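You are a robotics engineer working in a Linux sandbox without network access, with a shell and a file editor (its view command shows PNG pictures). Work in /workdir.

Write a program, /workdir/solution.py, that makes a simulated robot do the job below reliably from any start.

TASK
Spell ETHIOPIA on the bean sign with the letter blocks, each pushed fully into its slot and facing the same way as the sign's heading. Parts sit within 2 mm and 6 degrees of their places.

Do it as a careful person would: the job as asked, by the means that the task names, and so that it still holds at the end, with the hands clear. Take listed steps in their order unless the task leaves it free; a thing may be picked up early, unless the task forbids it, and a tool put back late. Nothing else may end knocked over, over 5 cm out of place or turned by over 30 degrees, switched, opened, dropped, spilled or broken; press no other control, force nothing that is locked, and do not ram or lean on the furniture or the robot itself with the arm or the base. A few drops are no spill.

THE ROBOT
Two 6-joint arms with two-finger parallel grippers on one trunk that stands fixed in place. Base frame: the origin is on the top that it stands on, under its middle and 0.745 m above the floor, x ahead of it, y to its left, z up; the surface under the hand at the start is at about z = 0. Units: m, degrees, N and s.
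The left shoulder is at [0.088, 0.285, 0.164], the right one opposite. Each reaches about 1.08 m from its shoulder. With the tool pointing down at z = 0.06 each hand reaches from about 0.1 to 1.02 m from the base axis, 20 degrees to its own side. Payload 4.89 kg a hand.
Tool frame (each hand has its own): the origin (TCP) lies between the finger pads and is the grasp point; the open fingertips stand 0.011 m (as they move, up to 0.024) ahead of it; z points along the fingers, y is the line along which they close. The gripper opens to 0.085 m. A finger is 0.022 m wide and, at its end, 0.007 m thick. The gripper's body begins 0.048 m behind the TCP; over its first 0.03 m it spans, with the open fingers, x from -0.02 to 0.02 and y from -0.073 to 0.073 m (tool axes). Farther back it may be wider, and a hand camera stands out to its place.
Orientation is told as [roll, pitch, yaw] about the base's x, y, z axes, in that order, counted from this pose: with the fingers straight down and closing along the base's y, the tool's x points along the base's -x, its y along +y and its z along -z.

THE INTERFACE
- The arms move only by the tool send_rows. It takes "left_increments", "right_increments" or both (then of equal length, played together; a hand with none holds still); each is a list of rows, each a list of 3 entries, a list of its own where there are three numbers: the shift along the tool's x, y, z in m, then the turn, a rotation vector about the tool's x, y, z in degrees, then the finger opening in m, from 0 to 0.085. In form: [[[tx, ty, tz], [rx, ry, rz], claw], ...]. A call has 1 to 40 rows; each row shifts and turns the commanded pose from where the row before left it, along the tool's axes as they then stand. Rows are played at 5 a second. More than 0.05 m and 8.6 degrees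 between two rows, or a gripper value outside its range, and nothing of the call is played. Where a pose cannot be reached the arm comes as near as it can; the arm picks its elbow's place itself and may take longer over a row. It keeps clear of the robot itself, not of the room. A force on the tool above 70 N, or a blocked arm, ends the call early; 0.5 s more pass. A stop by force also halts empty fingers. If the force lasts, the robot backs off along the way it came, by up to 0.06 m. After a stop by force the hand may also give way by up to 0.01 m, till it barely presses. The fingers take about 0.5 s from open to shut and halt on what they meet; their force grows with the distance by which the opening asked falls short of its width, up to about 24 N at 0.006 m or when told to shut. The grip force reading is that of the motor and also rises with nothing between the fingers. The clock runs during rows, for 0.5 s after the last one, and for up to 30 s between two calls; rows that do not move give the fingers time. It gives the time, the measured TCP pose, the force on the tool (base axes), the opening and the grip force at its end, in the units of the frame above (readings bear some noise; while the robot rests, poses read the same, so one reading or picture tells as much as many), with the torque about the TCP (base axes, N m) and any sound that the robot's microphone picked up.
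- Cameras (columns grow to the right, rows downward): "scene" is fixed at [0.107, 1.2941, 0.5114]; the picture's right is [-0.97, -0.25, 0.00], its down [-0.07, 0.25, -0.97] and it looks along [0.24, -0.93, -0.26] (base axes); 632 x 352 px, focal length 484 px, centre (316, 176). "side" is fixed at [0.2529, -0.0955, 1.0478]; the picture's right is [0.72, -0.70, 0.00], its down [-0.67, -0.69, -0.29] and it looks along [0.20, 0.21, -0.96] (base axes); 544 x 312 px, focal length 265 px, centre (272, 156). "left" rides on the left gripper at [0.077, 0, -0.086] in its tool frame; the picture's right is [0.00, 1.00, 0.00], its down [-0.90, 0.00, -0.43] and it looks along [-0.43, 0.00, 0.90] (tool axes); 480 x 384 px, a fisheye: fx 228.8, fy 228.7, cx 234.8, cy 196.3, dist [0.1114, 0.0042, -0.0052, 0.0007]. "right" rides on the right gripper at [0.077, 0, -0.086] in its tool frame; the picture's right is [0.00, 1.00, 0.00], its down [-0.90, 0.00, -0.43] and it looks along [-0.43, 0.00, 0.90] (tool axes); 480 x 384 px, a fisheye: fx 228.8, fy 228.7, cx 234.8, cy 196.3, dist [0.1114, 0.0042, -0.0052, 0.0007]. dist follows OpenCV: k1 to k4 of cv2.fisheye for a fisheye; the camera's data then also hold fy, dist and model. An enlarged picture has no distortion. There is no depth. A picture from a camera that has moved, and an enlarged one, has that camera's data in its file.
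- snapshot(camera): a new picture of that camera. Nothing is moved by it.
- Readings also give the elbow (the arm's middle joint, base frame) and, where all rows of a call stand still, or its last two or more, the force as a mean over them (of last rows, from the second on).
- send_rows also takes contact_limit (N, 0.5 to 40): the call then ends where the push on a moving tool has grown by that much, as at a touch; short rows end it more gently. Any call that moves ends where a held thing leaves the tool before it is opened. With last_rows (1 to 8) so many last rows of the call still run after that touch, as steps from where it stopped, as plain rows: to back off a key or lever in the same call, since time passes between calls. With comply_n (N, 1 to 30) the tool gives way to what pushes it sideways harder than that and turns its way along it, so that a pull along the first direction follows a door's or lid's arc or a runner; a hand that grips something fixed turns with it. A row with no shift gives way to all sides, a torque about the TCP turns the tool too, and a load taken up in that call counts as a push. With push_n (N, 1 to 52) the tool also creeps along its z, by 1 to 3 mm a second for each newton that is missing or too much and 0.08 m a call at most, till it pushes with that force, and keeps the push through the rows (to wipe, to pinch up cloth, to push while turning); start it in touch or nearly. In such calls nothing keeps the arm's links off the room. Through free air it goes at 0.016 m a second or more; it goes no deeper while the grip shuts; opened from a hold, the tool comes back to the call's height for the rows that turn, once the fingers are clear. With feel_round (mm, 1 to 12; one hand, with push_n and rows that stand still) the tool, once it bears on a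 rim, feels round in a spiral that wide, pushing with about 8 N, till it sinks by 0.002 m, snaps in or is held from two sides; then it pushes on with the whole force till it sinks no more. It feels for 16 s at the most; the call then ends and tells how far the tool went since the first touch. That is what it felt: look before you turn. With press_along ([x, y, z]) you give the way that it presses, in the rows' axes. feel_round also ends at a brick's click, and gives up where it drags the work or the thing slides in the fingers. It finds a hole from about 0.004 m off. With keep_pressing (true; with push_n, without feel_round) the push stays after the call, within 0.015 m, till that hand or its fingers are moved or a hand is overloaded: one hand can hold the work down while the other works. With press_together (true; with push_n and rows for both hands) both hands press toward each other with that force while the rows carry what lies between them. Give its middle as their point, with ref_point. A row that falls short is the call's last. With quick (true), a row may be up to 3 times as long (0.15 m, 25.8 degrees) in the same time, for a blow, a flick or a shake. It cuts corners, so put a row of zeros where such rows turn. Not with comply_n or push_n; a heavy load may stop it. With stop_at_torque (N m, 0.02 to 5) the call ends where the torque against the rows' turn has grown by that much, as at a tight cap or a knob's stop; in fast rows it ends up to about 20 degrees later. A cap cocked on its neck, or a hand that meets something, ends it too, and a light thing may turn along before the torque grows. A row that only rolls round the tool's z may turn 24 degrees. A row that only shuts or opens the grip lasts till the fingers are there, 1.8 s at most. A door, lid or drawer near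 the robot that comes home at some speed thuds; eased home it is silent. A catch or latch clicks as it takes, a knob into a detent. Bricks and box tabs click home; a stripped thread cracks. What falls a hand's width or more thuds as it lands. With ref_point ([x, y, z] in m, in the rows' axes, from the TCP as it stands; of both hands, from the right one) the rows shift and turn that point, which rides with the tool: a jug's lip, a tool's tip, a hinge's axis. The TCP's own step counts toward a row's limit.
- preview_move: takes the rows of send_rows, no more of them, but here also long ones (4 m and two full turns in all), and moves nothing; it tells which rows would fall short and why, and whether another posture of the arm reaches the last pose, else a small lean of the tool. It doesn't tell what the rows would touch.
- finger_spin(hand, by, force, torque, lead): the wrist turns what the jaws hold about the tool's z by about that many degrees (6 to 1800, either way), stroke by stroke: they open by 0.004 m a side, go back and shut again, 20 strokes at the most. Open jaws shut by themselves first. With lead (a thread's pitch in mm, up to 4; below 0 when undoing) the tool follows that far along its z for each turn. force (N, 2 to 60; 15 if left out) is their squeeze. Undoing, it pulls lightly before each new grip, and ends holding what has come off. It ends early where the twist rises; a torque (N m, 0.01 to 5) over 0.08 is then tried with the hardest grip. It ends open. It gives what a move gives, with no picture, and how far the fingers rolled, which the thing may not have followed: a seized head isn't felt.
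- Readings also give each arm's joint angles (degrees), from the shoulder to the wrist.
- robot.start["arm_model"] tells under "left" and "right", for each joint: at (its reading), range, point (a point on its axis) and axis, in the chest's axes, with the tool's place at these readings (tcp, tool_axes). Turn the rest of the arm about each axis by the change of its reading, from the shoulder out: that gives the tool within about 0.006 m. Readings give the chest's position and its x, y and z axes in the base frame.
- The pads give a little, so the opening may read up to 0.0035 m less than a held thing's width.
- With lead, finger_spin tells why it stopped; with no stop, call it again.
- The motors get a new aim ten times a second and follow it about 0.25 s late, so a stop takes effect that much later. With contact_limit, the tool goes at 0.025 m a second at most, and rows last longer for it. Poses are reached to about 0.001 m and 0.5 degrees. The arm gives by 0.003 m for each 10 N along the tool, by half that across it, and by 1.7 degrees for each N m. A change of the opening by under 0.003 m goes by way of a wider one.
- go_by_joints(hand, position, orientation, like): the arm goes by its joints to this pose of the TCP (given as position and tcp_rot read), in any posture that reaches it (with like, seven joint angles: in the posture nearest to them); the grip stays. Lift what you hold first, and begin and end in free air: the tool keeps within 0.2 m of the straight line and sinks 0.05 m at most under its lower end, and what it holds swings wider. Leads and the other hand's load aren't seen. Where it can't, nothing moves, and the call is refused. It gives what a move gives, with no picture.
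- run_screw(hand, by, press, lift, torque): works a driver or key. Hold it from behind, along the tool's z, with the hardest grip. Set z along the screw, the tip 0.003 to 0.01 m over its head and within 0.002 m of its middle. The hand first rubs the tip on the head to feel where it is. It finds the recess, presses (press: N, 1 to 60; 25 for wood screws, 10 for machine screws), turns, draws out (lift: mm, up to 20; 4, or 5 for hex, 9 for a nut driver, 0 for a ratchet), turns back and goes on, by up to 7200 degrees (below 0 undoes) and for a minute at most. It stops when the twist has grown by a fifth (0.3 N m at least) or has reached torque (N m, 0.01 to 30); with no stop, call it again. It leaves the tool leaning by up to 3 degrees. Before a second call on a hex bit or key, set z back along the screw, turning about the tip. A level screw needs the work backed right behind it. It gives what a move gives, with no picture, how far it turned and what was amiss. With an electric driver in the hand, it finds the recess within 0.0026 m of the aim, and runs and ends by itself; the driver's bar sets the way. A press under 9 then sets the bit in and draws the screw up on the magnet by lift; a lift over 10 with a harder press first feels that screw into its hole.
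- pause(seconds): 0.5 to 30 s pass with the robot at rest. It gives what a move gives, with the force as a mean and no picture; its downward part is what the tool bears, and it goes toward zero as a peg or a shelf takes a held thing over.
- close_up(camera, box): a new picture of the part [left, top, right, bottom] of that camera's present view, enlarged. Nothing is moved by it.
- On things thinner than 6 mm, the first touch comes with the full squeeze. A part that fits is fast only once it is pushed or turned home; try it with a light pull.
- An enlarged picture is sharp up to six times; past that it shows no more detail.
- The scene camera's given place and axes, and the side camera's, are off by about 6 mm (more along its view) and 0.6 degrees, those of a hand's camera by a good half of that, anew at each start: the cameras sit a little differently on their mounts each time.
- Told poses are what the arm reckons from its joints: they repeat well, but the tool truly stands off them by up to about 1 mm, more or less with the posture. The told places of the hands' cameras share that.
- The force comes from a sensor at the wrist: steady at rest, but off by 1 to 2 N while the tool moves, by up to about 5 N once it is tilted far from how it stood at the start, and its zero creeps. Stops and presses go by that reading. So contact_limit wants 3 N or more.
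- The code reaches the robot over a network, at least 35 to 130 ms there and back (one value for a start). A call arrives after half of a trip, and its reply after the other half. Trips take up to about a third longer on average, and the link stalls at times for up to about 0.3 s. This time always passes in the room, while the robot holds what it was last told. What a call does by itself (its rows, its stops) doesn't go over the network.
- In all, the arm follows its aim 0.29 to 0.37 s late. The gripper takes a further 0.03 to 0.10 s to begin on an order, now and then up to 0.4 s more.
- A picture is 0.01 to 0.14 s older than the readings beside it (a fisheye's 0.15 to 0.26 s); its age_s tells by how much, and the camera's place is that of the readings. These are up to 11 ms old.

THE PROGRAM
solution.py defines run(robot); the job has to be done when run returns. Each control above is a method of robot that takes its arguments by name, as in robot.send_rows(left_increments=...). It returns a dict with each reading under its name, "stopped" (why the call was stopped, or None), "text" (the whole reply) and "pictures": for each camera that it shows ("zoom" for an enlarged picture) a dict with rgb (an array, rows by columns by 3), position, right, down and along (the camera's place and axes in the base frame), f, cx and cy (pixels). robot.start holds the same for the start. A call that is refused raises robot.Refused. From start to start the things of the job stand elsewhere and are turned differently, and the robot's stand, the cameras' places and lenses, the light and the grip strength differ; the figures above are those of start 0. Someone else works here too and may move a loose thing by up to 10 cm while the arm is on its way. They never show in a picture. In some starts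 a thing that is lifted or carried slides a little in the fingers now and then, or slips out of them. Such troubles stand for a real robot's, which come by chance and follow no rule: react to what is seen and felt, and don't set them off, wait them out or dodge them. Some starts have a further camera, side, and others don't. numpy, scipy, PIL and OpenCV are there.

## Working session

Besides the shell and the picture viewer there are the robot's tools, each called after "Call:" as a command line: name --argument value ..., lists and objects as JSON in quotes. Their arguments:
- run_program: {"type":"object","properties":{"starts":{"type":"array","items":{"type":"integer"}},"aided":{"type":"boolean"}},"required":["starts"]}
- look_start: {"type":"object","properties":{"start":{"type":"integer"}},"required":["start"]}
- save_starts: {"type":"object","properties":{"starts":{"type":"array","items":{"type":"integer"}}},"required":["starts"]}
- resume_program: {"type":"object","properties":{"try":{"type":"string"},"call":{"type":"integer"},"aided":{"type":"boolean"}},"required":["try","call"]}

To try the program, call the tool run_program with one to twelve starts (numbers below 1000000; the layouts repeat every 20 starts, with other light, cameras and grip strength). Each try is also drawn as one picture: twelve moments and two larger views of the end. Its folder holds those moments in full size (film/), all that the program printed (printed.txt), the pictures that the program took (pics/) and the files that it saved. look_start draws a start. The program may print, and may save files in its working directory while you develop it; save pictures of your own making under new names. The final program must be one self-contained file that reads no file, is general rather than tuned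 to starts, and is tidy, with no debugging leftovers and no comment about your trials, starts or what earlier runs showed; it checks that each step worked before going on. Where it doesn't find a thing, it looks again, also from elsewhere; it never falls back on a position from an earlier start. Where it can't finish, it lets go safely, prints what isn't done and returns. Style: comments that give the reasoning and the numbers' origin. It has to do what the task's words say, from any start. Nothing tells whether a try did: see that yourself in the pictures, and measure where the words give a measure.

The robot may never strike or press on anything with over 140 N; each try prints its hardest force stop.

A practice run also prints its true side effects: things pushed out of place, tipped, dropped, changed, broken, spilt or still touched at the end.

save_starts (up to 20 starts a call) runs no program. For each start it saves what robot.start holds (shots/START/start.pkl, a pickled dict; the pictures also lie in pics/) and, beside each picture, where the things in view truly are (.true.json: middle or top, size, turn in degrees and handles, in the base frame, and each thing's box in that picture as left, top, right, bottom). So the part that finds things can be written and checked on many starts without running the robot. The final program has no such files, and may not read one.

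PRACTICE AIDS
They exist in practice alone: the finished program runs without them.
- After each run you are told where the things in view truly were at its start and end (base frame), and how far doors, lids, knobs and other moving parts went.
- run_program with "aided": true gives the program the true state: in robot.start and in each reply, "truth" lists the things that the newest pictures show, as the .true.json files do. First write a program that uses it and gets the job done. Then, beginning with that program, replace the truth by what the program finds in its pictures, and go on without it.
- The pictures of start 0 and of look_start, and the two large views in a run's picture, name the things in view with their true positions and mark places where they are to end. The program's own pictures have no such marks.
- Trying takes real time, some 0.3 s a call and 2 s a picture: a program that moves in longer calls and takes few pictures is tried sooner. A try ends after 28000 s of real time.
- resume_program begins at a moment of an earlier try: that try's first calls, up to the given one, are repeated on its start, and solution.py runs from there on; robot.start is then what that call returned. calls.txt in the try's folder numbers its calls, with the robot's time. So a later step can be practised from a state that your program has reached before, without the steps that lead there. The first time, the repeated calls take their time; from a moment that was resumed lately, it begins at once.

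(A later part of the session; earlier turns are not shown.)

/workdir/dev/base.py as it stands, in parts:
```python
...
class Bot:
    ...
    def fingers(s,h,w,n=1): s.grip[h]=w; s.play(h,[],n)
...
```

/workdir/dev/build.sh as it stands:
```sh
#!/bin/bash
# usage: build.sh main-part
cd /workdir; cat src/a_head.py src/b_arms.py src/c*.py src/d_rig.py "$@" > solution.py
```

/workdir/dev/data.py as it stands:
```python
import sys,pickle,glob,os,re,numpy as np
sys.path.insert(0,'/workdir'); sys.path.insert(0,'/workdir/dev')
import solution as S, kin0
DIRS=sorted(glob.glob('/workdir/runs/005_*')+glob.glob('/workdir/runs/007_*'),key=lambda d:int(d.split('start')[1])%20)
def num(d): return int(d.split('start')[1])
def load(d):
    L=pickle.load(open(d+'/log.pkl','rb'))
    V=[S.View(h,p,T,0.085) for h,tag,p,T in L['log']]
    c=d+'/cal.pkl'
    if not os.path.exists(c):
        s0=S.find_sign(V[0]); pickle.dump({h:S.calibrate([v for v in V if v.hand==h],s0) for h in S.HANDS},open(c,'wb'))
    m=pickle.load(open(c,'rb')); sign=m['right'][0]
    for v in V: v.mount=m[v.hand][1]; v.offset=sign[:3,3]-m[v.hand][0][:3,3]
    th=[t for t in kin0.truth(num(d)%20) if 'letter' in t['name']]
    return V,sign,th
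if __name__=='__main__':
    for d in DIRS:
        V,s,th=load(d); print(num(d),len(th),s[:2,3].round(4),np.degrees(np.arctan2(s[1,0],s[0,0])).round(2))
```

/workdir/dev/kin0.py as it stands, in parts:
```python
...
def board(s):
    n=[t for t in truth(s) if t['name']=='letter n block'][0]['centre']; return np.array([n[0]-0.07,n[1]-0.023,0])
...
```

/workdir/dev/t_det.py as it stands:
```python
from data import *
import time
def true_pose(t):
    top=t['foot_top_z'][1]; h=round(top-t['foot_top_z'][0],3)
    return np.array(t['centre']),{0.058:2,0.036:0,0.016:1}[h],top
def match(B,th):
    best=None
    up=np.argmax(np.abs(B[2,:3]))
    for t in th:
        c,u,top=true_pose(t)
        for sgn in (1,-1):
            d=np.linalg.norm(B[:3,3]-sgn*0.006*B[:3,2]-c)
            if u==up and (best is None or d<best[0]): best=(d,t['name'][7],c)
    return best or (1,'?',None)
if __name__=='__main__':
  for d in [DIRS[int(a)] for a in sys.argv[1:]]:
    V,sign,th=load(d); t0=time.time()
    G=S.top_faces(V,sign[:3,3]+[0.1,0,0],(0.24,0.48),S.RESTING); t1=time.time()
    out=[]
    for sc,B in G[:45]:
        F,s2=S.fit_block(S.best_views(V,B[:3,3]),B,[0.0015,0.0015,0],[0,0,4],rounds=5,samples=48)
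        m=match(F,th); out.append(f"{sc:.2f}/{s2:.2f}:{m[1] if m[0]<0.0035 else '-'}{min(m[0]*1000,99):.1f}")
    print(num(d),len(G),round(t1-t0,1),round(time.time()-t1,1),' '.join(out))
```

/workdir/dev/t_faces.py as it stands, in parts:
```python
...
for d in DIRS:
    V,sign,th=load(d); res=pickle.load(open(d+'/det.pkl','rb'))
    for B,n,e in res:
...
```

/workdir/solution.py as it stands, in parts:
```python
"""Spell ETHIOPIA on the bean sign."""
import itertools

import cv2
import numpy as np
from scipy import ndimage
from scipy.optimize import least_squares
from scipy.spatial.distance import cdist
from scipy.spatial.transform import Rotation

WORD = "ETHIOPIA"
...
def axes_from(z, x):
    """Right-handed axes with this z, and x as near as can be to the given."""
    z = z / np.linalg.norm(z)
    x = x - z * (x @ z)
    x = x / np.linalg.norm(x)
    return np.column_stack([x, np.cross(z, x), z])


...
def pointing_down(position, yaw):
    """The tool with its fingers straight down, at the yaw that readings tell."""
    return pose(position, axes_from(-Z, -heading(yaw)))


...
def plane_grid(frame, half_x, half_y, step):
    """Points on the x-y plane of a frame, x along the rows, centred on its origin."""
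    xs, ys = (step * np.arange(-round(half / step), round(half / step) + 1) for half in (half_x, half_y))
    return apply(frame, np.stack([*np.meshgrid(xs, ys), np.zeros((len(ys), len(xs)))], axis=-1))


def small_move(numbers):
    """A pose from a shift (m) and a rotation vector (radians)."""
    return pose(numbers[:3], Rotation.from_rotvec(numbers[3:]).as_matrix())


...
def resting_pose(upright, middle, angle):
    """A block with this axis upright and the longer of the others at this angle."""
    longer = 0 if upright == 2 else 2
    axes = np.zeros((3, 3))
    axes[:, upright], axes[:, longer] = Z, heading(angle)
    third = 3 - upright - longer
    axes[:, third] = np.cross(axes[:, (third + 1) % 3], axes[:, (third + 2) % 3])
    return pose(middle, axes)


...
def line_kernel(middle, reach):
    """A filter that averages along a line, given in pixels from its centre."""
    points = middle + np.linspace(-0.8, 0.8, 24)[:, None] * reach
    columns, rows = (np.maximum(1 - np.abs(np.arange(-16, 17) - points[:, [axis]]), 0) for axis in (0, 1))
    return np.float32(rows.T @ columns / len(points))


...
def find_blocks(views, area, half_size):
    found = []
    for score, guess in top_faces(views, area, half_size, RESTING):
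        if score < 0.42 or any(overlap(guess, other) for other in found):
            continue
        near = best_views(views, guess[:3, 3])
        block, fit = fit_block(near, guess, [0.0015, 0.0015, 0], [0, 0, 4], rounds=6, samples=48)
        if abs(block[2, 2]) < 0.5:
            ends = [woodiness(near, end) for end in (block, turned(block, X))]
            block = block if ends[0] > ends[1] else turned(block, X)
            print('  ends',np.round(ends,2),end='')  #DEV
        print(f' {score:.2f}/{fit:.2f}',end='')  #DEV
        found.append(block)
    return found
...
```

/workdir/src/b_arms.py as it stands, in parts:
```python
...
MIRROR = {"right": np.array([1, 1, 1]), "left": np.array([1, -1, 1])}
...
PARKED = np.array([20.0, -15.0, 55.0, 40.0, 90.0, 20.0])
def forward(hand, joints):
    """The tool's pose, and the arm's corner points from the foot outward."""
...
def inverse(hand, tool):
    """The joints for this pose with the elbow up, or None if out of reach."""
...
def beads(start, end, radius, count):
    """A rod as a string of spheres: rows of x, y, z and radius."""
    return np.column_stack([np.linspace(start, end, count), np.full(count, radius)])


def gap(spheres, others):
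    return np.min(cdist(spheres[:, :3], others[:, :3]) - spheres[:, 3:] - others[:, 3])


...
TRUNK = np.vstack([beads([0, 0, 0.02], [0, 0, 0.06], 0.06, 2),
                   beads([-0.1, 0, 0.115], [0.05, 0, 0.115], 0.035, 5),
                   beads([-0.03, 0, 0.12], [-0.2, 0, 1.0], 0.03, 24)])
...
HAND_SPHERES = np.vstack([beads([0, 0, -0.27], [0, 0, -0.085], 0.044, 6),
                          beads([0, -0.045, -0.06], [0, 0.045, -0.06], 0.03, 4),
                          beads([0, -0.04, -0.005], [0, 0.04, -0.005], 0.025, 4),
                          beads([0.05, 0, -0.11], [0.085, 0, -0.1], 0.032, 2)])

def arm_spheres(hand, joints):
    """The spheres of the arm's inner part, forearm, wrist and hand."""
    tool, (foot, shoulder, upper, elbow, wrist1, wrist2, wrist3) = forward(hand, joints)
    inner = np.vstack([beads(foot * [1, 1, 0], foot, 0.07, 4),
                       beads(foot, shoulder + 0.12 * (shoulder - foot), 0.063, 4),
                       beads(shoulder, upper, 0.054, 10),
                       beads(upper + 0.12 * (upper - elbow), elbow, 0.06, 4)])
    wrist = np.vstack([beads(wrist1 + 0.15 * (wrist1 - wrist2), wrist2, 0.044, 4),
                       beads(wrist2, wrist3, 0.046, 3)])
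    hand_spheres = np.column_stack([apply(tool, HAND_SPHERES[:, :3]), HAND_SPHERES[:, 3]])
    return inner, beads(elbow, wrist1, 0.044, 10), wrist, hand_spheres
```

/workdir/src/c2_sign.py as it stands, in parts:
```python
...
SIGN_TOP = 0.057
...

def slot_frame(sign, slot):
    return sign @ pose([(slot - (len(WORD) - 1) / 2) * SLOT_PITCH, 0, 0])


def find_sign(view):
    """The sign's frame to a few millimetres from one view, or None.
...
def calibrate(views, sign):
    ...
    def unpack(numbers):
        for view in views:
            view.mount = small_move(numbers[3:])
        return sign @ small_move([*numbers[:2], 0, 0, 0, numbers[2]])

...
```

View /tmp/a.png

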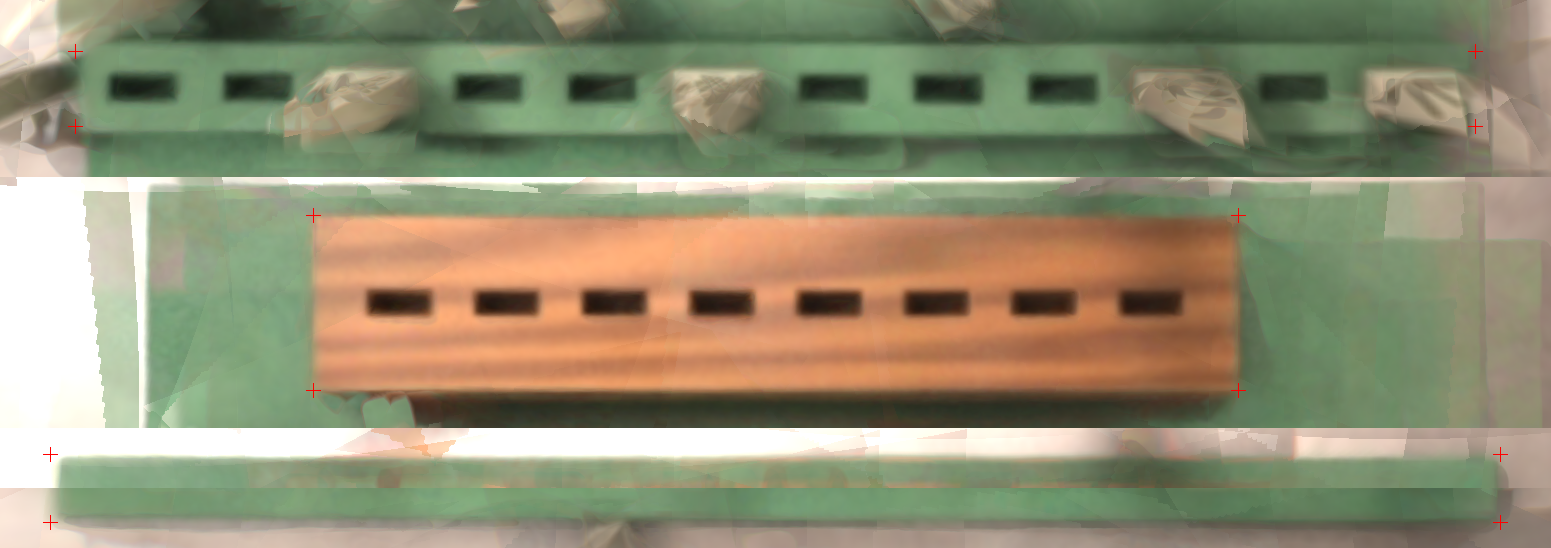

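```bash
cd /workdir && cat > src/a_head.py <<'E'
"""Spell ETHIOPIA on the bean sign.

The hand cameras survey the table, are calibrated on the sign's slots, and find
and read the letter blocks. A standing block is gripped by its top and pushed
into its slot. A lying one is lifted by one hand and passed to the other, which
takes it by its top. Every step is checked by sight or touch; after a setback
the table is surveyed anew. At the end each letter is read back from the sign.

Lengths are in metres and angles in degrees, unless a comment says otherwise.
"""
import collections
import functools
import itertools

import cv2
import numpy as np
from scipy import ndimage
from scipy.optimize import least_squares
from scipy.spatial.distance import cdist
from scipy.spatial.transform import Rotation

WORD = "ETHIOPIA"
HANDS = ("right", "left")
OTHER = {"right": "left", "left": "right"}
X, Y, Z = np.eye(3)


class Setback(Exception):
    """A step did not work out; the program looks again and plans anew."""


# --------------------------------------------------------------------------
# Poses (4 x 4 matrices) and boxes (a pose and three half sizes)
# --------------------------------------------------------------------------

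def pose(position=(0, 0, 0), axes=np.eye(3)):
    matrix = np.eye(4)
    matrix[:3, :3], matrix[:3, 3] = axes, position
    return matrix


def rotation(axis, degrees):
    return pose(axes=Rotation.from_rotvec(axis * degrees, degrees=True).as_matrix())


def axes_from(z, x):
    """Right-handed axes with this z, and x as near as can be to the given."""
    z = z / np.linalg.norm(z)
    x = x - z * (x @ z)
    x = x / np.linalg.norm(x)
    return np.column_stack([x, np.cross(z, x), z])


def heading(degrees):
    return np.array([np.cos(np.radians(degrees)), np.sin(np.radians(degrees)), 0.0])


def pointing_down(position, yaw):
    """The tool with its fingers straight down, at the yaw that readings tell."""
    return pose(position, axes_from(-Z, -heading(yaw)))


def shifted(matrix, by):
    return pose(by) @ matrix


def apply(matrix, points):
    return points @ matrix[:3, :3].T + matrix[:3, 3]


def turn_between(a, b):
    """The rotation vector, in a's axes, that leads from a to b."""
    return Rotation.from_matrix(a[:3, :3].T @ b[:3, :3]).as_rotvec(degrees=True)


def apart(a, b):
    """The distance and the angle between two poses."""
    return np.array([np.linalg.norm(a[:3, 3] - b[:3, 3]), np.linalg.norm(turn_between(a, b))])


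def box(low, high):
    return pose(np.add(low, high) / 2), np.abs(np.subtract(high, low)) / 2


def placed(frame, boxes):
    return [(frame @ own, half) for own, half in boxes]


def points_in(boxes, spacing):
    """Points that fill these boxes, corners included, at most so far apart."""
    def filling(half):
        lines = [np.linspace(-h, h, int(2 * h / spacing) + 2) for h in half]
        return np.stack(np.meshgrid(*lines), axis=-1).reshape(-1, 3)
    return np.vstack([apply(frame, filling(half)) for frame, half in boxes])


def seen_from_boxes(points, boxes):
    """The points in each box's own axes, and the boxes' half sizes to match."""
    frames, halves = (np.array(column) for column in zip(*boxes))
    return (points.reshape(-1, 3) - frames[:, None, :3, 3]) @ frames[:, :3, :3], halves[:, None]


def clearance(points, boxes):
    """The least distance from the points to the boxes; negative inside one."""
    if not boxes:
        return np.inf
    local, halves = seen_from_boxes(points, boxes)
    beyond = np.abs(local) - halves
    return np.min(np.linalg.norm(np.maximum(beyond, 0), axis=-1) + np.minimum(beyond.max(axis=-1), 0))


def hidden(eye, points, boxes):
    """Which points lie behind a box; one that merely touches a box does not."""
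    start, halves = seen_from_boxes(eye, boxes)
    way = seen_from_boxes(points, boxes)[0] - start + 1e-12
    crossings = (-halves - start) / way, (halves - start) / way
    enters, leaves = np.minimum(*crossings).max(axis=-1), np.maximum(*crossings).min(axis=-1)
    return ((enters < leaves) & (enters < 0.98) & (leaves > 0)).any(axis=0).reshape(points.shape[:-1])


def plane_grid(frame, half_x, half_y, step):
    """Points on the x-y plane of a frame, x along the rows, centred on its origin."""
    xs, ys = (step * np.arange(-round(half / step), round(half / step) + 1) for half in (half_x, half_y))
    return apply(frame, np.stack([*np.meshgrid(xs, ys), np.zeros((len(ys), len(xs)))], axis=-1))


E
cat > src/c1_view.py <<'E'
# --------------------------------------------------------------------------
# The gripper's shape and the hand cameras
# --------------------------------------------------------------------------

OPEN = 0.085

# The hand camera in tool axes, as the robot's description gives it.
CAMERA_ON_TOOL = pose([0.077, 0, -0.086], axes_from(np.array([-0.431, 0, 0.902]), Y))

# A finger in slices, measured in side views: how far back from the tip a slice
# begins and ends, its half width, and its thickness outward from the pad.
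FINGER = [(0.000, 0.006, 0.011, 0.0075), (0.006, 0.012, 0.011, 0.016), (0.012, 0.019, 0.011, 0.019),
          (0.019, 0.032, 0.012, 0.025), (0.032, 0.046, 0.014, 0.032)]

# Behind the palm: the gripper's body, its plug housing, and the camera.
WRIST_BOXES = [box([-0.04, -0.04, -0.16], [0.04, 0.04, -0.078]), box([-0.058, -0.03, -0.12], [0, 0.03, -0.08]),
               box([0.04, -0.03, -0.13], [0.105, 0.03, -0.078])]


def tip_ahead(opening):
    """How far the fingertips are ahead of the TCP.

    They swing on 57.5 mm links: 11 mm ahead when open, 24 mm when nearly shut."""
    return np.sqrt(0.0575 ** 2 - (opening / 2 - 0.0055) ** 2) - 0.033


def finger_boxes(opening):
    """Both fingers, their knuckles and the palm, in tool axes."""
    inner, tip = opening / 2, tip_ahead(opening)
    boxes = []
    for side in (-1, 1):
        boxes += [box([-half, side * inner, tip - begins], [half, side * (inner + thickness), tip - ends])
                  for begins, ends, half, thickness in FINGER]
        boxes += [box([-0.02, side * min(inner, 0.02), tip - 0.046], [0.02, side * (inner + 0.034), -0.048])]
    return boxes + [box([-0.02, -0.073, -0.085], [0.02, 0.073, -0.048])]


@functools.cache
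def gripper_points(opening):
    """Points that fill the gripper; closest near the tips, where room is tight."""
    boxes = finger_boxes(opening) + WRIST_BOXES
    return np.vstack([points_in([part], 0.0045 if part[0][2, 3] > -0.005 else 0.012 if part[1][0] < 0.03 else 0.03)
                      for part in boxes])


class View:
    """One picture of a hand camera, with the gripper as it then stood.

    The camera's true place is the told one, with the mount's error on the
    camera's side and the arm's offset on the base's side."""

    def __init__(self, hand, picture, tool, opening, mount, offset, other_hand=()):
        self.hand, self.picture, self.tool, self.mount, self.offset = hand, picture, tool, mount, offset
        self.told = pose(picture["position"], axes_from(np.array(picture["along"]), np.array(picture["right"])))
        self.fingers = placed(tool, finger_boxes(opening))
        self.blockers = self.fingers + list(other_hand)
        self.fisheye = picture.get("model") == "fisheye"
        self.blur = 0.7 if self.fisheye else 1.5   # pixels; a close-up has more to spare
        # Logarithms make an edge equally strong in glare and in shadow; the
        # added 12 keeps the grain of dark parts small.
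        self.shade = np.log(cv2.GaussianBlur(picture["rgb"].astype(np.float32), (0, 0), self.blur) + 12)

    @property
    def camera(self):
        return shifted(self.told, self.offset) @ self.mount

    @property
    def eye(self):
        return self.camera[:3, 3]

    def project(self, points):
        """The pixels (column, row) at which points of the base frame appear."""
        lens, camera = self.picture, self.camera.astype(points.dtype)
        local = (points - camera[:3, 3]) @ camera[:3, :3]
        if self.fisheye:
            radius = np.hypot(local[..., 0], local[..., 1]) + 1e-12
            angle = np.minimum(np.arctan2(radius, local[..., 2]), 1.6)   # the formula fails behind the lens
            scale = angle * np.polyval(np.array([*lens["dist"][::-1], 1], points.dtype), angle ** 2) / radius
        else:
            scale = 1 / np.maximum(local[..., 2], 1e-6)
        # The told centre counts from the picture's corner, not a pixel's middle.
        return np.stack([local[..., 0] * scale * lens["f"] + (lens["cx"] - 0.5),
                         local[..., 1] * scale * lens.get("fy", lens["f"]) + (lens["cy"] - 0.5)], axis=-1)

    def shows(self, pixels, border=3):
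        """Which pixels are in the picture; the fisheye's corners are black."""
        size = np.array(self.shade.shape[1::-1])
        inside = ((pixels > border) & (pixels < size - border)).all(axis=-1)
        if self.fisheye:
            inside &= np.linalg.norm(pixels - [self.picture["cx"], self.picture["cy"]], axis=-1) < 272 - border
        return inside

    def sees(self, points, boxes=()):
        """Which points are in the picture, and behind no gripper and no box."""
        return self.shows(self.project(points)) & ~hidden(self.eye, points, self.blockers + list(boxes))

    @functools.cached_property
    def beside_fingers(self):
        """A mask of the pixels that show the room: quicker than sees for many points."""
        mask = np.uint8(self.shows(np.indices(self.shade.shape[1::-1]).T), order="C")
        for part in self.fingers:
            cv2.fillConvexPoly(mask, cv2.convexHull(np.int32(self.project(points_in([part], 0.01)))), 0)
        return np.float32(cv2.erode(mask, np.ones((5, 5), np.uint8)))

    @staticmethod
    def at(image, pixels):
        """An image's values at pixels of any array shape; 0 outside of it."""
        flat = pixels.reshape(-1, 2).astype(np.float32)
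        padded = np.resize(flat, (len(flat) // 1000 + 1, 1000, 2))   # remap wants rows of limited length
        values = cv2.remap(image, padded, None, cv2.INTER_LINEAR)
        return values.reshape(-1, *image.shape[2:])[:len(flat)].reshape(pixels.shape[:-1] + image.shape[2:])

    def colours(self, points):
        """The log colours at these points, and whether each is beside the fingers."""
        pixels = self.project(points)
        return self.at(self.shade, pixels), self.at(self.beside_fingers, pixels) > 0.99


E
python - <<'E'
s=open('/workdir/src/c1_view.py').read()
s=s.replace('mask = np.uint8(self.shows(np.indices(self.shade.shape[1::-1]).T), order="C")','mask = np.ascontiguousarray(self.shows(np.indices(self.shade.shape[1::-1]).T), np.uint8)')
open('/workdir/src/c1_view.py','w').write(s)
s=open('/workdir/src/c2_sign.py').read()
s=s.replace('''

def slot_frame(''','''
# What stands fixed, in the frame of a sign that is read from the robot's side:
# the sign, the rack behind it, the board under both, and the table. The sizes
# and the wall's distance are measured in pictures.
FIXTURES = [box([-0.185, -0.036, -SIGN_TOP], [0.185, 0.035, 0]),
            box([-0.278, 0.112, -SIGN_TOP], [0.278, 0.148, 0.028 - SIGN_TOP]),
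            box([-0.29, -0.065, -SIGN_TOP], [0.29, 0.185, 0.012 - SIGN_TOP]),
            box([-1, -1, -1], [1, 1, -SIGN_TOP])]
WALL_BEHIND_SIGN = 0.46


def slot_frame(''',1)
s=s.replace('''        for view in views:
            view.mount = small_move(numbers[3:])
        return sign @ small_move([*numbers[:2], 0, 0, 0, numbers[2]])''','''        for view in views:
            view.mount = pose(numbers[3:6], Rotation.from_rotvec(numbers[6:]).as_matrix())
        return sign @ pose([*numbers[:2], 0]) @ rotation(Z, np.degrees(numbers[2]))''')
s+='''def heading_is_in_front(views, sign):
    """Whether the heading is on the side of the sign that the frame takes for its front.

    The heading is a black strip with white letters; the other side is bare wood."""
    back = plane_grid(sign @ pose([0, 0.035, -0.018], axes_from(Y, X)), 0.12, 0.008, 0.004)
    reds = [np.median((colours[..., 0] - colours[..., 2])[free]) for view in views
            if (view.eye - sign[:3, 3]) @ sign[:3, 1] > 0.15
            for colours, free in [view.colours(back)] if free.mean() > 0.3]
    print('back', np.round(reds, 2))  #DEV
    return not reds or np.median(reds) > 0.15


'''
open('/workdir/src/c2_sign.py','w').write(s)
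s=open('/workdir/dev/data.py').read()
s=s.replace("S.View(h,p,T,0.085)","S.View(h,p,T,0.085,np.eye(4),np.zeros(3))")
open('/workdir/dev/data.py','w').write(s)
E
cat > src/c3_blocks.py <<'E'
# --------------------------------------------------------------------------
# Finding the blocks
# --------------------------------------------------------------------------

# A block's frame: origin in the middle of its cream body, axes as the sign's
# when it is seated. So the letter is on the -y face and the brown tenon on the
# -z end. The sizes are measured in close-ups.
BODY = np.array([0.018, 0.008, 0.023])   # half sizes
TENON = box([-0.012, -0.004, -0.035], [0.012, 0.004, -0.023])
BLOCK_BOXES = [box(-BODY, BODY), TENON]
BLOCK_POINTS = points_in(BLOCK_BOXES, 0.006)
BEVEL = 0.0003                           # rounded edges look this much smaller

# How a block rests: which of its axes is upright, and its top's height. Flat,
# on edge or on the tenon, on the table or the board; in the rack; in the sign.
RESTING = [(1, 0.016), (1, 0.028), (0, 0.036), (0, 0.048), (2, 0.058), (2, 0.070), (2, 0.074), (2, 0.103)]

# The body's twelve edges: the two faces that meet in each, and points along it.
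EDGE_FACES = np.array([np.insert(sides, axis, 0) for axis in range(3)
                       for sides in itertools.product((-1, 1), repeat=2)])
EDGE_POINTS = (EDGE_FACES[:, None] + (EDGE_FACES == 0)[:, None] * np.linspace(-0.85, 0.85, 8)[:, None]) * (BODY - BEVEL)

# A true block's outline scores 0.6 to 0.8; chance edges stay under 0.5.
GOOD_FIT = 0.52


class Block:
    """A letter block. Till its letter is read, the frame may face either way."""

    def __init__(self, frame):
        self.frame, self.letter = frame, None
        self.blank = False   # whether the +y face has been seen to be bare

    @property
    def middle(self):
        return self.frame[:3, 3]


def boxes_of(blocks):
    return [part for block in blocks for part in placed(block.frame, BLOCK_BOXES)]


def outline_score(views, frames, boxes, slack=0.0):
    """How well the body's edges lie on steps of colour, from 0 to 1, for each frame.

    A step counts half at 8 % of brightness, so that no single strong edge
    decides. With slack an edge may lie that far from its step. The frames lie
    close together: what is hidden at the first is left out for all."""
    total, weight = 0, 4.0   # few edges in sight make no good score
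    points = np.float32(np.einsum("fij,epj->fepi", frames[:, :3, :3], EDGE_POINTS) + frames[:, None, None, :3, 3])
    for view in views:
        eye = (view.eye - frames[:, :3, 3])[:, None] @ frames[:, :3, :3]
        facing = (eye * EDGE_FACES > BODY).any(axis=-1)
        seen = view.sees(points[0], boxes).reshape(12, 2, 4).all(axis=-1) * facing[..., None]
        pixels = view.project(points)
        along = pixels[:, :, -1:] - pixels[:, :, :1]
        across = along[..., ::-1] * [1, -1] / (np.linalg.norm(along, axis=-1, keepdims=True) + 1e-6)
        across *= np.hypot(1.4 * view.blur, slack * view.picture["f"] / np.linalg.norm(eye[0]))
        steps = view.at(view.shade, pixels + across) - view.at(view.shade, pixels - across)
        # Averaging over half an edge before taking the size cancels the grain.
        contrast = np.sqrt(np.mean(steps.reshape(-1, 12, 2, 4, 3).mean(axis=3) ** 2, axis=-1))
        total = total + (seen * contrast / (contrast + 0.08)).sum(axis=(1, 2))
        weight = weight + seen.sum(axis=(1, 2))
    return total / weight


def fit_block(views, guess, boxes, shifts, turns, axes=np.eye(3), rounds=8, samples=80):
    """The frame near a guess that fits the views best, and its score.

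    The guess may be off by about these shifts and turns, along and about the
    given axes. Each round samples round the best frames of the round before."""
    random = np.random.default_rng(0)
    spread = np.r_[shifts, np.radians(turns)]
    mean, scatter = np.zeros(6), np.eye(6)

    def frames_at(numbers):
        moves = numbers * spread
        frames = np.tile(guess, (len(moves), 1, 1))
        frames[:, :3, 3] += moves[:, :3] @ axes.T
        frames[:, :3, :3] = Rotation.from_rotvec(moves[:, 3:] @ axes.T).as_matrix() @ guess[:3, :3]
        return frames

    for _ in range(rounds):
        numbers = random.multivariate_normal(mean, scatter, samples)
        numbers[0] = mean
        # A turn moves the edges by about 15 mm a radian.
        slack = 0.4 * np.linalg.norm(np.sqrt(np.diag(scatter)) * spread * np.repeat([1, 0.015], 3))
        best = numbers[np.argsort(-outline_score(views, frames_at(numbers), boxes, slack))[:samples // 8]]
        scatter = 0.3 * scatter + 0.7 * (best - mean).T @ (best - mean) / len(best)
        mean = best.mean(axis=0)
    fitted = frames_at(mean[None])
    return fitted[0], outline_score(views, fitted, boxes)[0]


def nearest_views(views, point, count=7):
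    showing = [view for view in views if view.sees(point)]
    return sorted(showing, key=lambda view: np.linalg.norm(view.eye - point) / view.picture["f"])[:count]


def resting_frame(upright, middle, angle):
    """A block with this axis upright and the longer of the others at this angle."""
    longer = 0 if upright == 2 else 2
    third = 3 - upright - longer
    axes = np.zeros((3, 3))
    axes[:, upright], axes[:, longer] = Z, heading(angle)
    axes[:, third] = np.cross(axes[:, (third + 1) % 3], axes[:, (third + 2) % 3])
    return pose(middle, axes)


def edge_field(views, grid):
    """The views' mean edge direction on a plane, and how often it looks cream or grey.

    Directions are complex numbers with the angle doubled, so that it does not
    matter which side is the brighter. Only edges that truly lie on the plane
    fall together in all views. Near views count most."""
    field, pale, count = 0, 0, 1e-3
    for view in views:
        colours, free = view.colours(grid)
        weight = free * np.exp(-np.sum((grid - view.eye)[..., :2] ** 2, axis=-1) / 0.3 ** 2)
        slope = (cv2.Sobel(colours, -1, 1, 0) + 1j * cv2.Sobel(colours, -1, 0, 1)) / 4
        field = field + weight * (slope ** 2).mean(axis=-1) / ((np.abs(slope) ** 2).mean(axis=-1) + 0.06 ** 2)
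        # Log red less log green is about 0 for cream, -0.4 for the board, 0.4 for wood.
        pale = pale + weight * (np.abs(colours[..., 0] - colours[..., 1]) < 0.17)
        count = count + weight
    return field / (count + 0.5), pale / count


def line_kernel(middle, reach):
    """A filter that averages along a line, given in pixels from its centre."""
    points = middle + np.linspace(-0.8, 0.8, 24)[:, None] * reach
    columns, rows = (np.maximum(1 - np.abs(np.arange(-16, 17) - points[:, [axis]]), 0) for axis in (0, 1))
    return np.float32(rows.T @ columns / len(points))


def top_faces(views, area, half_size, resting, least):
    """Guesses at blocks, best first, from pale rectangles at their tops' heights.

    A true top scores 0.5 to 0.85 and chance edges seldom more than 0.4."""
    step, angles, guesses = 0.002, np.arange(0, 180, 7.5), []
    for upright, height in resting:
        grid = np.float32(plane_grid(pose([*area[:2], height]), *half_size, step))
        field, pale = edge_field(views, grid)
        short, long = np.sort(np.delete(BODY, upright)) / step
        scores = []
        for angle in angles:
            along, across = long * heading(angle)[:2], short * heading(angle + 90)[:2]
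            aligned = np.float32(np.real(field * np.exp(-2j * np.radians(angle))))
            sides = [cv2.filter2D(polarity * aligned, -1, line_kernel(side * middle, reach))
                     for polarity, middle, reach in ((1, along, across), (-1, across, along)) for side in (-1, 1)]
            scores.append(np.prod(np.maximum(sides, 0.01), axis=0) ** 0.25)   # all four sides must show
        score, best_angle = np.max(scores, axis=0) * (cv2.blur(pale, (5, 5)) > 0.7), angles[np.argmax(scores, axis=0)]
        for peak in zip(*np.nonzero((score > least) & (score == ndimage.maximum_filter(score, 9)))):
            guesses.append((score[peak], resting_frame(upright, grid[peak] - BODY[upright] * Z, best_angle[peak])))
    return [frame for _, frame in sorted(guesses, key=lambda guess: -guess[0])]


def tenon_redness(views, frame, boxes):
    """Log red less log blue where the tenon should be: 0.5 or more if it is there."""
    points = apply(frame, points_in([(TENON[0], TENON[1] * [0.6, 0.3, 0.3])], 0.008))
    reds = [(view.colours(points)[0] @ [1, 0, -1])[view.sees(points, [*boxes, (frame, BODY)])] for view in views]
    reds = np.concatenate([[0.0], *reds])
    return np.median(reds)


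def tenon_first(views, frame, boxes):
    """The frame with its -z end where the tenon is, or None if neither end has one."""
    ends = [frame, frame @ rotation(X, 180)]
    reds = [tenon_redness(views, end, boxes) for end in ends]
    print(' ends', np.round(reds, 2), end='')  #DEV
    return ends[np.argmax(reds)] if max(reds) > 0.35 else None


def overlaps(frame, boxes):
    return clearance(apply(frame, BLOCK_POINTS), boxes) < -0.0025


def resting_blocks(views, area, half_size, fixtures):
    """The blocks that rest level on the table or the board, or in a slot."""
    blocks = []
    for guess in top_faces(views, area, half_size, RESTING, 0.35):
        if overlaps(guess, boxes_of(blocks)):
            continue
        near, boxes = nearest_views(views, guess[:3, 3]), fixtures + boxes_of(blocks)
        frame, score = fit_block(near, guess, boxes, [0.0015, 0.0015, 0], [0, 0, 4], rounds=6, samples=48)
        if frame[2, 2] < 0.5:
            frame = tenon_first(near, frame, boxes)
        print(f' {score:.2f}', end='')  #DEV
        if frame is not None and score > GOOD_FIT:
            blocks.append(Block(frame))
    return blocks


E
cat > src/c4_letters.py <<'E'
# --------------------------------------------------------------------------
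# Reading the letters
# --------------------------------------------------------------------------

def arc(middle, half_width, half_height, first, last):
    angles = np.radians(np.linspace(first, last, 20))
    return [(middle[0] + half_width * np.cos(angle), middle[1] + half_height * np.sin(angle)) for angle in angles]


# The strokes' centre lines in mm from the middle of the face, traced from
# close-ups. C, K, L and N are the spare blocks, which must not pass for others.
STROKES = {
    "A": [[(-10, -11), (0, 11), (10, -11)], [(-6, -4.5), (6, -4.5)]],
    "C": [arc((1, 0), 9.5, 11, 35, 325)],
    "E": [[(7.5, 10.5), (-6.5, 10.5), (-6.5, -10.5), (7.5, -10.5)], [(-6.5, 0), (6.5, 0)]],
    "H": [[(-8, 11), (-8, -11)], [(8, 11), (8, -11)], [(-8, 0.5), (8, 0.5)]],
    "I": [[(0, 11), (0, -11)]],
    "K": [[(-8, 11), (-8, -11)], [(7, 11), (-8, -3)], [(-2, 2), (9, -11)]],
    "L": [[(-6, 11), (-6, -10.5), (7.5, -10.5)]],
    "N": [[(-8, -11), (-8, 11), (8, -11), (8, 11)]],
    "O": [arc((0, 0), 9.7, 11, 0, 360)],
    "P": [[(-7, -11), (-7, 10.5), *arc((1.5, 4.2), 6.3, 6.3, 90, -90), (-7, -2)]],
    "T": [[(-8.5, 10.5), (8.5, 10.5)], [(0, 10.5), (0, -11)]],
}
BLANK = " "


@functools.cache
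def glyph(letter):
    """The letter at two pixels a mm, rows running upward; strokes are 4.6 mm wide."""
    canvas = np.zeros((69 * 4, 57 * 4), np.uint8)
    lines = [np.int32(np.array(stroke) * 8 + [57 * 2, 69 * 2]) for stroke in STROKES[letter]]
    cv2.polylines(canvas, lines, False, 255, 37)
    return cv2.resize(np.float32(canvas), (57, 69), interpolation=cv2.INTER_AREA)


def face_of(frame):
    """The frame of a block's -y face: x to the reader's right, y up, z toward him."""
    return frame @ pose([0, -BODY[1], 0], axes_from(-Y, X))


def read_face(views, frame, boxes):
    """The letter on a block's -y face, BLANK, or None if the views leave a doubt."""
    face = face_of(frame)
    grid = plane_grid(face, 0.016, 0.019, 0.0005)   # 2 mm more all round than a glyph
    matches, inks, weights = [], [], []
    for view in views:
        if (view.eye - face[:3, 3]) @ face[:3, 2] <= 0 or not view.sees(grid[8:-8:6, 5:-5:6], boxes).all():
            continue
        pixels = view.project(grid)
        stretch = np.linalg.inv(pixels[[38, 39], [33, 32]] - pixels[38, 32])   # grid steps for each pixel
        blur = 1.3 * view.blur * np.linalg.norm(stretch, axis=0)
        if blur.max() > 6:   # 3 mm: the bars of an E would merge
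            continue
        light = view.at(view.shade, pixels).mean(axis=-1)
        # Ink is what is dark and under 10 mm wide, so shading does not count.
        ink = 1 - np.exp(-cv2.morphologyEx(light, cv2.MORPH_BLACKHAT, np.ones((21, 21), np.uint8)))
        matches.append([cv2.matchTemplate(ink, cv2.GaussianBlur(glyph(letter), (0, 0), blur[0], sigmaY=blur[1]),
                                          cv2.TM_CCOEFF_NORMED).max() for letter in STROKES])
        inks.append(np.percentile(ink[12:-12, 8:-8], 93))   # even an I covers more than the darkest 7 %
        weights.append(1 / (blur.max() ** 2 + 2))
    if not matches:
        return None
    misfits, ink = 1 - np.average(matches, axis=0, weights=weights), np.average(inks, weights=weights)
    best, second = np.sort(misfits)[:2]
    read_face.last = (list(STROKES)[misfits.argmin()], best, second, ink, sum(weights))  #DEV
    if ink < 0.12:
        return BLANK
    return list(STROKES)[misfits.argmin()] if ink > 0.2 and best < min(0.2, 0.6 * second) else None


def read_block(block, views, boxes):
    """Note what the views tell of a block, and turn its letter to the -y side."""
    for frame in (block.frame, block.frame @ rotation(Z, 180)):
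        reading = read_face(views, frame, boxes)
        if reading == BLANK:
            block.frame, block.blank = frame @ rotation(Z, 180), True
        elif reading:
            block.frame, block.letter = frame, reading
            return


E
dev/build.sh; cat > dev/t_det3.py <<'E'
from data import *
from t_det import *
from multiprocessing import Pool
import io,contextlib,cv2
cv2.setNumThreads(1)
def job(d):
    V,sign,th=load(d); o=io.StringIO(); fx=S.placed(sign,S.FIXTURES); t=time.time()
    with contextlib.redirect_stdout(o): F=S.resting_blocks(V,sign[:3,3]+[0.1,0,0],(0.24,0.48),fx); S.heading_is_in_front(V,sign)
    res=[]; R=[]
    for b in F:
        B=b.frame; e,n,c=match(B,th); e=np.linalg.norm(B[:3,3]-0.006*B[:3,2]-c-[*(sign[:2,3]-kin0.board(num(d)%20)[:2]+[0.06,0]),0]) if c is not None else 1
        bx=fx+S.boxes_of([x for x in F if x is not b])
        for fr in (B,B@S.rotation(S.Z,180)):
            S.read_face.last=None; r=S.read_face(V,fr,bx)
            if S.read_face.last: R.append((num(d),n.upper(),r,*S.read_face.last))
        S.read_block(b,V,bx); res.append((b.frame,n,e,b.letter,b.blank))
    pickle.dump(res,open(d+'/det.pkl','wb'))
    s=o.getvalue()
    return f"{num(d)} n={len(F)} maxerr {max(r[2] for r in res)*1000:.1f} "+' '.join(f'{n}{l or ("_" if bl else "?")}' for _,n,e,l,bl in res)+f' {time.time()-t:.0f}s |'+s[s.index('back')-40:].strip(),R
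with Pool(2) as p: out=p.map(job,DIRS)
print('\n'.join(o[0] for o in out)); R=[r for o in out for r in o[1]]
print('wrong',[r for r in R if r[2] not in (None,' ',r[1])])
print('doubt',[(r[0],r[1],r[3],*np.round(r[4:],2).tolist()) for r in R if r[2] is None])
for nm,sel in [('ok',[r for r in R if r[2]==r[1]]),('blank',[r for r in R if r[2]==' '])]:
    A=np.array([(r[4],r[4]/r[5],r[6]) for r in sel]); print(nm,len(A),np.percentile(A,[0,5,50,95,100],axis=0).T.round(2).tolist())
E
cd dev; OMP_NUM_THREADS=1 python t_det3.py
```

```text
0 n=12 maxerr 1.2 nN oO kK i_ a_ iI cC lL hH eE pP tT 8s |6  0.01] 0.68 0.71 ends [0.08 0.62] 0.67back [0.45 0.51 0.33]
21 n=12 maxerr 0.6 kK nN cC eE i_ lL pP tT oO hH aA iI 8s |.69 0.63 0.66 0.66 ends [0.73 0.18] 0.63back [0.61 0.56]
22 n=12 maxerr 1.6 oO nN pP t_ cC iI kK eE iI hH lL a_ 8s |.69 ends [0.17 0.68] 0.66 0.69 0.69 0.67back [0.54 0.54]
23 n=12 maxerr 0.8 a_ e_ nN cC kK lL tT h_ iI oO pP iI 9s |s [0.05 0.08] 0.34 ends [0.11 0.13] 0.43back [0.6  0.52]
4 n=12 maxerr 1.1 iI nN kK eE cC h_ oO lL i_ p_ aA tT 8s |1 ] 0.61 ends [0.59 0.06] 0.68 0.64 0.69back [0.52 0.52 0.56]
25 n=12 maxerr 0.4 kK nN iI t? cC e_ pP lL iI oO aA hH 8s |0.77 0.72 0.71 0.66 0.66 0.70 0.32 0.38back [0.6 0.6]
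26 n=12 maxerr 0.6 hH nN kK cC oO lL t_ iI pP eE aA iI 8s |.70 0.67 0.67 0.68 ends [0.07 0.  ] 0.53back [0.63 0.66 0.6 ]
27 n=12 maxerr 1.0 hH aA nN kK cC tT iI lL i_ eE oO p_ 8s |0.25 0.77] 0.66 0.72 0.67 0.69 0.65 0.68back [0.55 0.67]
8 n=12 maxerr 0.8 tT kK hH nN cC aA iI eE o_ lL p_ iI 8s |.72 0.62 0.74 ends [0.63 0.15] 0.68 0.68back [0.58 0.5 ]
29 n=12 maxerr 0.6 iI nN aA iI cC oO kK lL eE t_ pP h_ 9s |.69 0.70 0.68 0.67 ends [0.18 0.14] 0.44back [0.58 0.53]
30 n=12 maxerr 0.6 nN kK cC lL eE oO iI aA hH tT iI p_ 8s |.69 0.68 0.71 0.70 ends [0.03 0.02] 0.52back [0.53 0.53]
31 n=12 maxerr 0.8 nN kK cC i_ hH lL tT p? oO eE a_ iI 8s |0.80 0.72 0.67 0.65 0.67 0.61 0.68 0.67back [0.47 0.52]
32 n=12 maxerr 0.9 nN hH kK cC lL iI oO iI eE tT pP aA 8s |0.08] 0.67 0.70 0.64 0.69 0.67 0.70 0.67back [0.53 0.46]
13 n=12 maxerr 1.4 eE kK nN a_ cC iI lL p_ tT iI h_ oO 8s |.68 0.70 0.67 ends [0.66 0.17] 0.65 0.68back [0.52 0.54 0.54]
34 n=12 maxerr 0.6 nN cC kK iI o_ pP e_ lL aA iI h_ tT 8s |.72 0.70 0.72 ends [0.69 0.14] 0.67 0.66back [0.65 0.57]
15 n=12 maxerr 0.7 kK pP iI nN cC iI lL e_ tT aA oO hH 8s |0.74 0.80 0.72 0.68 0.74 0.67 0.70 0.67back [0.56 0.49]
36 n=12 maxerr 0.7 nN kK cC lL iI iI t_ oO eE hH a_ pP 8s |.68 ends [0.67 0.11] 0.71 0.69 0.70 0.70back [0.57 0.55]
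17 n=12 maxerr 0.8 eE kK nN tT iI cC lL oO iI pP hH aA 8s |68] 0.65 0.67 0.31 ends [0.02 0.01] 0.50back [0.56 0.54]
wrong []
doubt [(22, 'T', 'T', 0.07, 0.11, 0.47, 0.18), (4, 'I', 'I', 0.06, 0.3, 0.17, 0.05), (13, 'A', 'A', 0.26, 0.58, 0.25, 0.03), (34, 'E', 'E', 0.1, 0.15, 0.47, 0.04), (15, 'E', 'E', 0.17, 0.25, 0.26, 0.06)]
ok 183 [[0.01, 0.01, 0.05, 0.11, 0.15], [0.03, 0.05, 0.22, 0.48, 0.58], [0.3, 0.39, 0.52, 0.63, 0.69]]
blank 181 [[0.54, 0.7, 0.9, 1.04, 1.17], [0.76, 0.86, 0.96, 1.0, 1.0], [0.0, 0.01, 0.02, 0.04, 0.1]]
```

```bash
cd /workdir && python - <<'E'
s=open('src/b_arms.py').read()
s=s.replace('''

def arm_spheres(hand, joints):
    """The spheres of the arm's inner part, forearm, wrist and hand."""''','''LOAD_SPHERE = [0, 0, 0.028, 0.038]   # round a held block


def arm_spheres(hand, joints, loaded=False):
    """The spheres of the arm's inner part, forearm, wrist and hand."""''')
s=s.replace('''    hand_spheres = np.column_stack([apply(tool, HAND_SPHERES[:, :3]), HAND_SPHERES[:, 3]])
    return inner, beads(elbow, wrist1, 0.044, 10), wrist, hand_spheres''','''    own = np.vstack([HAND_SPHERES, LOAD_SPHERE]) if loaded else HAND_SPHERES
    return inner, beads(elbow, wrist1, 0.044, 10), wrist, np.column_stack([apply(tool, own[:, :3]), own[:, 3]])''')
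open('src/b_arms.py','w').write(s)
E
cat > src/d_rig.py <<'E'
# --------------------------------------------------------------------------
# Driving the robot
# --------------------------------------------------------------------------

ROW_SHIFT, ROW_TURN, CALL_ROWS = 0.048, 8.4, 40   # just inside send_rows' limits
ROOM_MARGIN = 0.015                               # kept between an arm and all else
TALLEST = 0.103                                   # the top of a seated letter
TRAVEL_HEIGHT = 0.195                             # a carried block clears that by 28 mm
SHUT = 0.0


def steps_between(start, goal, step):
    """Poses on the straight line after start, up to goal, that each fit into a row."""
    shift, turn = goal[:3, 3] - start[:3, 3], turn_between(start, goal)
    count = int(max(np.linalg.norm(shift) / step, np.linalg.norm(turn) / ROW_TURN)) + 1
    return [shifted(start @ rotation(turn, part), part * shift) for part in np.arange(1, count + 1) / count]


def even_steps(hand, start, goal):
    """The fewest even steps of the joints that each fit into a row."""
    count = 1
    while True:
        path = np.linspace(start, goal, count + 1)
        poses = [forward(hand, joints)[0] for joints in path]
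        excess = np.max([apart(a, b) / [ROW_SHIFT - 0.002, ROW_TURN - 0.4] for a, b in itertools.pairwise(poses)])
        if excess <= 1:
            return list(path[1:])
        count = max(count + 1, int(count * excess))


def raised(tool):
    return shifted(tool, Z * max(0, TRAVEL_HEIGHT - tool[2, 3]))


def backed(tool, distance):
    return tool @ pose(-distance * Z)


class Rig:
    """The robot: its readings, its pictures, and moves that are checked for room.

    Each move starts from the measured pose, and so makes up for the play of
    about 1 mm that the move before it has left."""

    def __init__(self, robot):
        self.robot, self.state = robot, robot.start
        self.opening = {hand: OPEN for hand in HANDS}
        self.mount = {hand: np.eye(4) for hand in HANDS}
        self.offset = {hand: np.zeros(3) for hand in HANDS}
        # These views only serve to work out where a camera would show a point.
        self.lens = {hand: self.view(hand, robot.start["pictures"][hand]) for hand in HANDS}
        # Until the sign tells where the wall is, only the space that the
        # hands started in is known to be free.
        hands = np.vstack([arm_spheres(hand, self.joints(hand))[3] for hand in HANDS])
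        self.wall = np.max(hands[:, 0] + hands[:, 3]) + ROOM_MARGIN

    def tool(self, hand):
        turn = Rotation.from_euler("xyz", self.state[hand + "_tcp_rot"], degrees=True)
        return pose(self.state[hand + "_position"] + self.offset[hand], turn.as_matrix() @ np.diag([-1.0, 1.0, -1.0]))

    def joints(self, hand):
        return np.delete(self.state[hand + "_joint angles"], 2)   # the third is a dummy

    def width(self, hand):
        return self.state[hand + "_gripper_width"]

    def gripper_boxes(self, hand):
        return placed(self.tool(hand), finger_boxes(self.width(hand)) + WRIST_BOXES)

    def call(self, control, **arguments):
        try:
            return getattr(self.robot, control)(**arguments)
        except self.robot.Refused as refusal:
            raise Setback(f"the robot refused {control}: {refusal}") from None

    # ---- pictures

    def view(self, hand, picture, other_hand=()):
        return View(hand, picture, self.tool(hand), self.width(hand), self.mount[hand], self.offset[hand], other_hand)

    def as_for_lens(self, hand, tool, points):
        """Points that lie to the lens view as these lie to the hand at this pose."""
        return apply(self.lens[hand].tool @ np.linalg.inv(tool), points)

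    def look(self, hand, close_at=None):
        """A picture from this hand's camera: all of it, or a block's surroundings enlarged."""
        if close_at is None:
            picture = self.call("snapshot", camera=hand)["pictures"][hand]
        else:
            lens, point = self.lens[hand], self.as_for_lens(hand, self.tool(hand), close_at)
            # 45 mm all round, but enlarged six times at most: more shows no more.
            half = round(np.clip(0.045 * lens.picture["f"] / np.linalg.norm(point - lens.eye), 40, 120))
            middle = np.clip(lens.project(point), half, np.array(lens.shade.shape[1::-1]) - half).astype(int)
            corners = [*(middle - half).tolist(), *(middle + half).tolist()]
            picture = self.call("close_up", camera=hand, box=corners)["pictures"]["zoom"]
        return self.view(hand, picture, self.gripper_boxes(OTHER[hand]))

    # ---- room

    def has_room(self, hand, joints, other_joints=PARKED, hands_meet=False, floor=-np.inf):
        """Whether the arm clears the wall, the trunk, itself and the other arm.

        The hand must keep above the floor given, the rest above all blocks."""
        inner, forearm, wrist, tool = arm_spheres(hand, joints, self.opening[hand] == SHUT)
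        other = arm_spheres(OTHER[hand], other_joints, self.opening[OTHER[hand]] == SHUT)
        arm = np.vstack([forearm, wrist])
        outer = np.vstack([arm, tool])
        gaps = [self.wall - np.max(outer[:, 0] + outer[:, 3]),
                np.min(arm[:, 2] - arm[:, 3]) - TALLEST, np.min(tool[:, 2] - tool[:, 3]) - floor,
                gap(np.vstack([inner, outer]), np.vstack([TRUNK, *other[:3]])),
                gap(np.vstack([inner, arm if hands_meet else outer]), other[3]),
                gap(np.vstack([wrist, tool]), inner),
                gap(tool[6:], forearm)]   # the first six are the gripper's body, next to the wrist
        return min(gaps) > ROOM_MARGIN

    def reaches(self, hand, tool, **room):
        """Whether the arm can safely take this pose, coming down from travel height."""
        postures = [inverse(hand, tool), inverse(hand, raised(tool))]
        return all(joints is not None and self.has_room(hand, joints, **room) for joints in postures)

    def route(self, hand, tool):
        """Poses that lead through free air to this one, or None.

        The straight line comes first, turning as evenly moving joints would, so
        that the arm keeps its posture. Then come the arcs of even joints, if
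        need be by way of postures drawn in toward the shoulder."""
        start, goal, other = self.joints(hand), inverse(hand, tool), self.joints(OTHER[hand])
        if goal is None:
            return None
        even, middle, drawn_in = even_steps(hand, start, goal), (start + goal) / 2, [-5, 105, 100, 90]
        line = np.linspace(self.tool(hand)[:3, 3], tool[:3, 3], len(even) + 1)[1:]
        straight = [inverse(hand, pose(point, forward(hand, joints)[0][:3, :3])) for point, joints in zip(line, even)]
        detours = [[], [np.r_[middle[0], drawn_in, middle[5]]]]
        detours += [[np.r_[start[0], first, start[5]], np.r_[goal[0], second, goal[5]]]
                    for first, second in itertools.product((drawn_in, PARKED[1:5]), repeat=2)]
        arcs = ([joints for a, b in itertools.pairwise([start, *detour, goal]) for joints in even_steps(hand, a, b)]
                for detour in detours)
        for path in itertools.chain([straight], arcs):
            if (all(joints is not None and self.has_room(hand, joints, other, floor=TALLEST) for joints in path)
                    and np.abs(np.diff([start, *path], axis=0)).max() < 30):   # no joint may flip round
                return [forward(hand, joints)[0] for joints in path]
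        return None

    # ---- moves

    def play(self, hand, waypoints, step=ROW_SHIFT, rest=0, **options):
        """Lead the tool through these poses and rest; returns why it stopped early, or None."""
        poses = [self.tool(hand)]
        for waypoint in waypoints:
            poses += steps_between(poses[-1], waypoint, step)
        rows = [[(np.linalg.inv(a) @ b)[:3, 3].tolist(), turn_between(a, b).tolist(), self.opening[hand]]
                for a, b in itertools.pairwise(poses + poses[-1:] * rest)]
        for first in range(0, len(rows), CALL_ROWS):
            self.state = self.call("send_rows", **{hand + "_increments": rows[first:first + CALL_ROWS]}, **options)
            if self.state["stopped"]:
                return self.state["stopped"]
        return None

    def move(self, hand, *waypoints, step=0.03):
        """Go through free air, and rest for a row so that a picture is sharp."""
        stopped = self.play(hand, waypoints, step, rest=1)
        missed = apart(self.tool(hand), waypoints[-1])[0]
        if stopped or missed > 0.012:
            raise Setback(stopped or f"the {hand} hand fell short by {missed * 1000:.0f} mm")

    def touch(self, hand, tool, newtons):
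        """Go slowly toward a pose till the push has grown by so much; returns the way left."""
        self.play(hand, [tool], 0.004, contact_limit=newtons)
        return apart(self.tool(hand), tool)[0]

    def fingers(self, hand, opening):
        self.opening[hand] = opening
        self.play(hand, [], rest=1)   # such a row lasts till the fingers are there

    def rise(self, hand):
        if self.tool(hand)[2, 3] < TRAVEL_HEIGHT - 0.003:
            self.move(hand, raised(self.tool(hand)))

    def travel(self, hand, tool, opening=None):
        """Go up, across and down to a pose; the fingers move only once they are up."""
        self.rise(hand)
        route = self.route(hand, raised(tool))
        if route is None:
            raise Setback(f"there is no free way for the {hand} arm")
        if opening is not None:
            self.opening[hand] = opening
        self.move(hand, *route[:-1], raised(tool), tool, step=ROW_SHIFT)

    def parked(self, hand):
        return np.abs(self.joints(hand) - PARKED).max() < 3

    def park(self, hand):
        if not self.parked(hand):
            self.travel(hand, forward(hand, PARKED)[0], OPEN)

    def alone(self, hand, tool, opening=None):
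        """Travel, with the other arm out of the way first."""
        self.park(OTHER[hand])
        self.travel(hand, tool, opening)


E
cat > src/e_grips.py <<'E'
# --------------------------------------------------------------------------
# The ways to grip a block
# --------------------------------------------------------------------------

# Plans are compared by a cost. Going straight to the slot costs nothing; these
# are the costs of the other ways to get there.
PASSED_ON, SET_DOWN = 3, 6
STEEPEST = 50   # leaning further, the gripper's body comes down to the table

# The tool's pose in the block's frame, the width between the pads, the cost of
# the shortest way to the slot that the grip allows, and the whole cost.
Grip = collections.namedtuple("Grip", "tool width way cost")


def lean(tool):
    return np.degrees(np.arccos(np.clip(-tool[2, 2], -1, 1)))


def all_grips():
    """Grips across a block's thickness, width or length from all sides, cheapest first."""
    pad = plane_grid(pose(), 0.0105, 0.018, 0.0015).reshape(-1, 3)[:, :2] - [0, 0.01875]   # 22 x 37.5 mm
    grips = []
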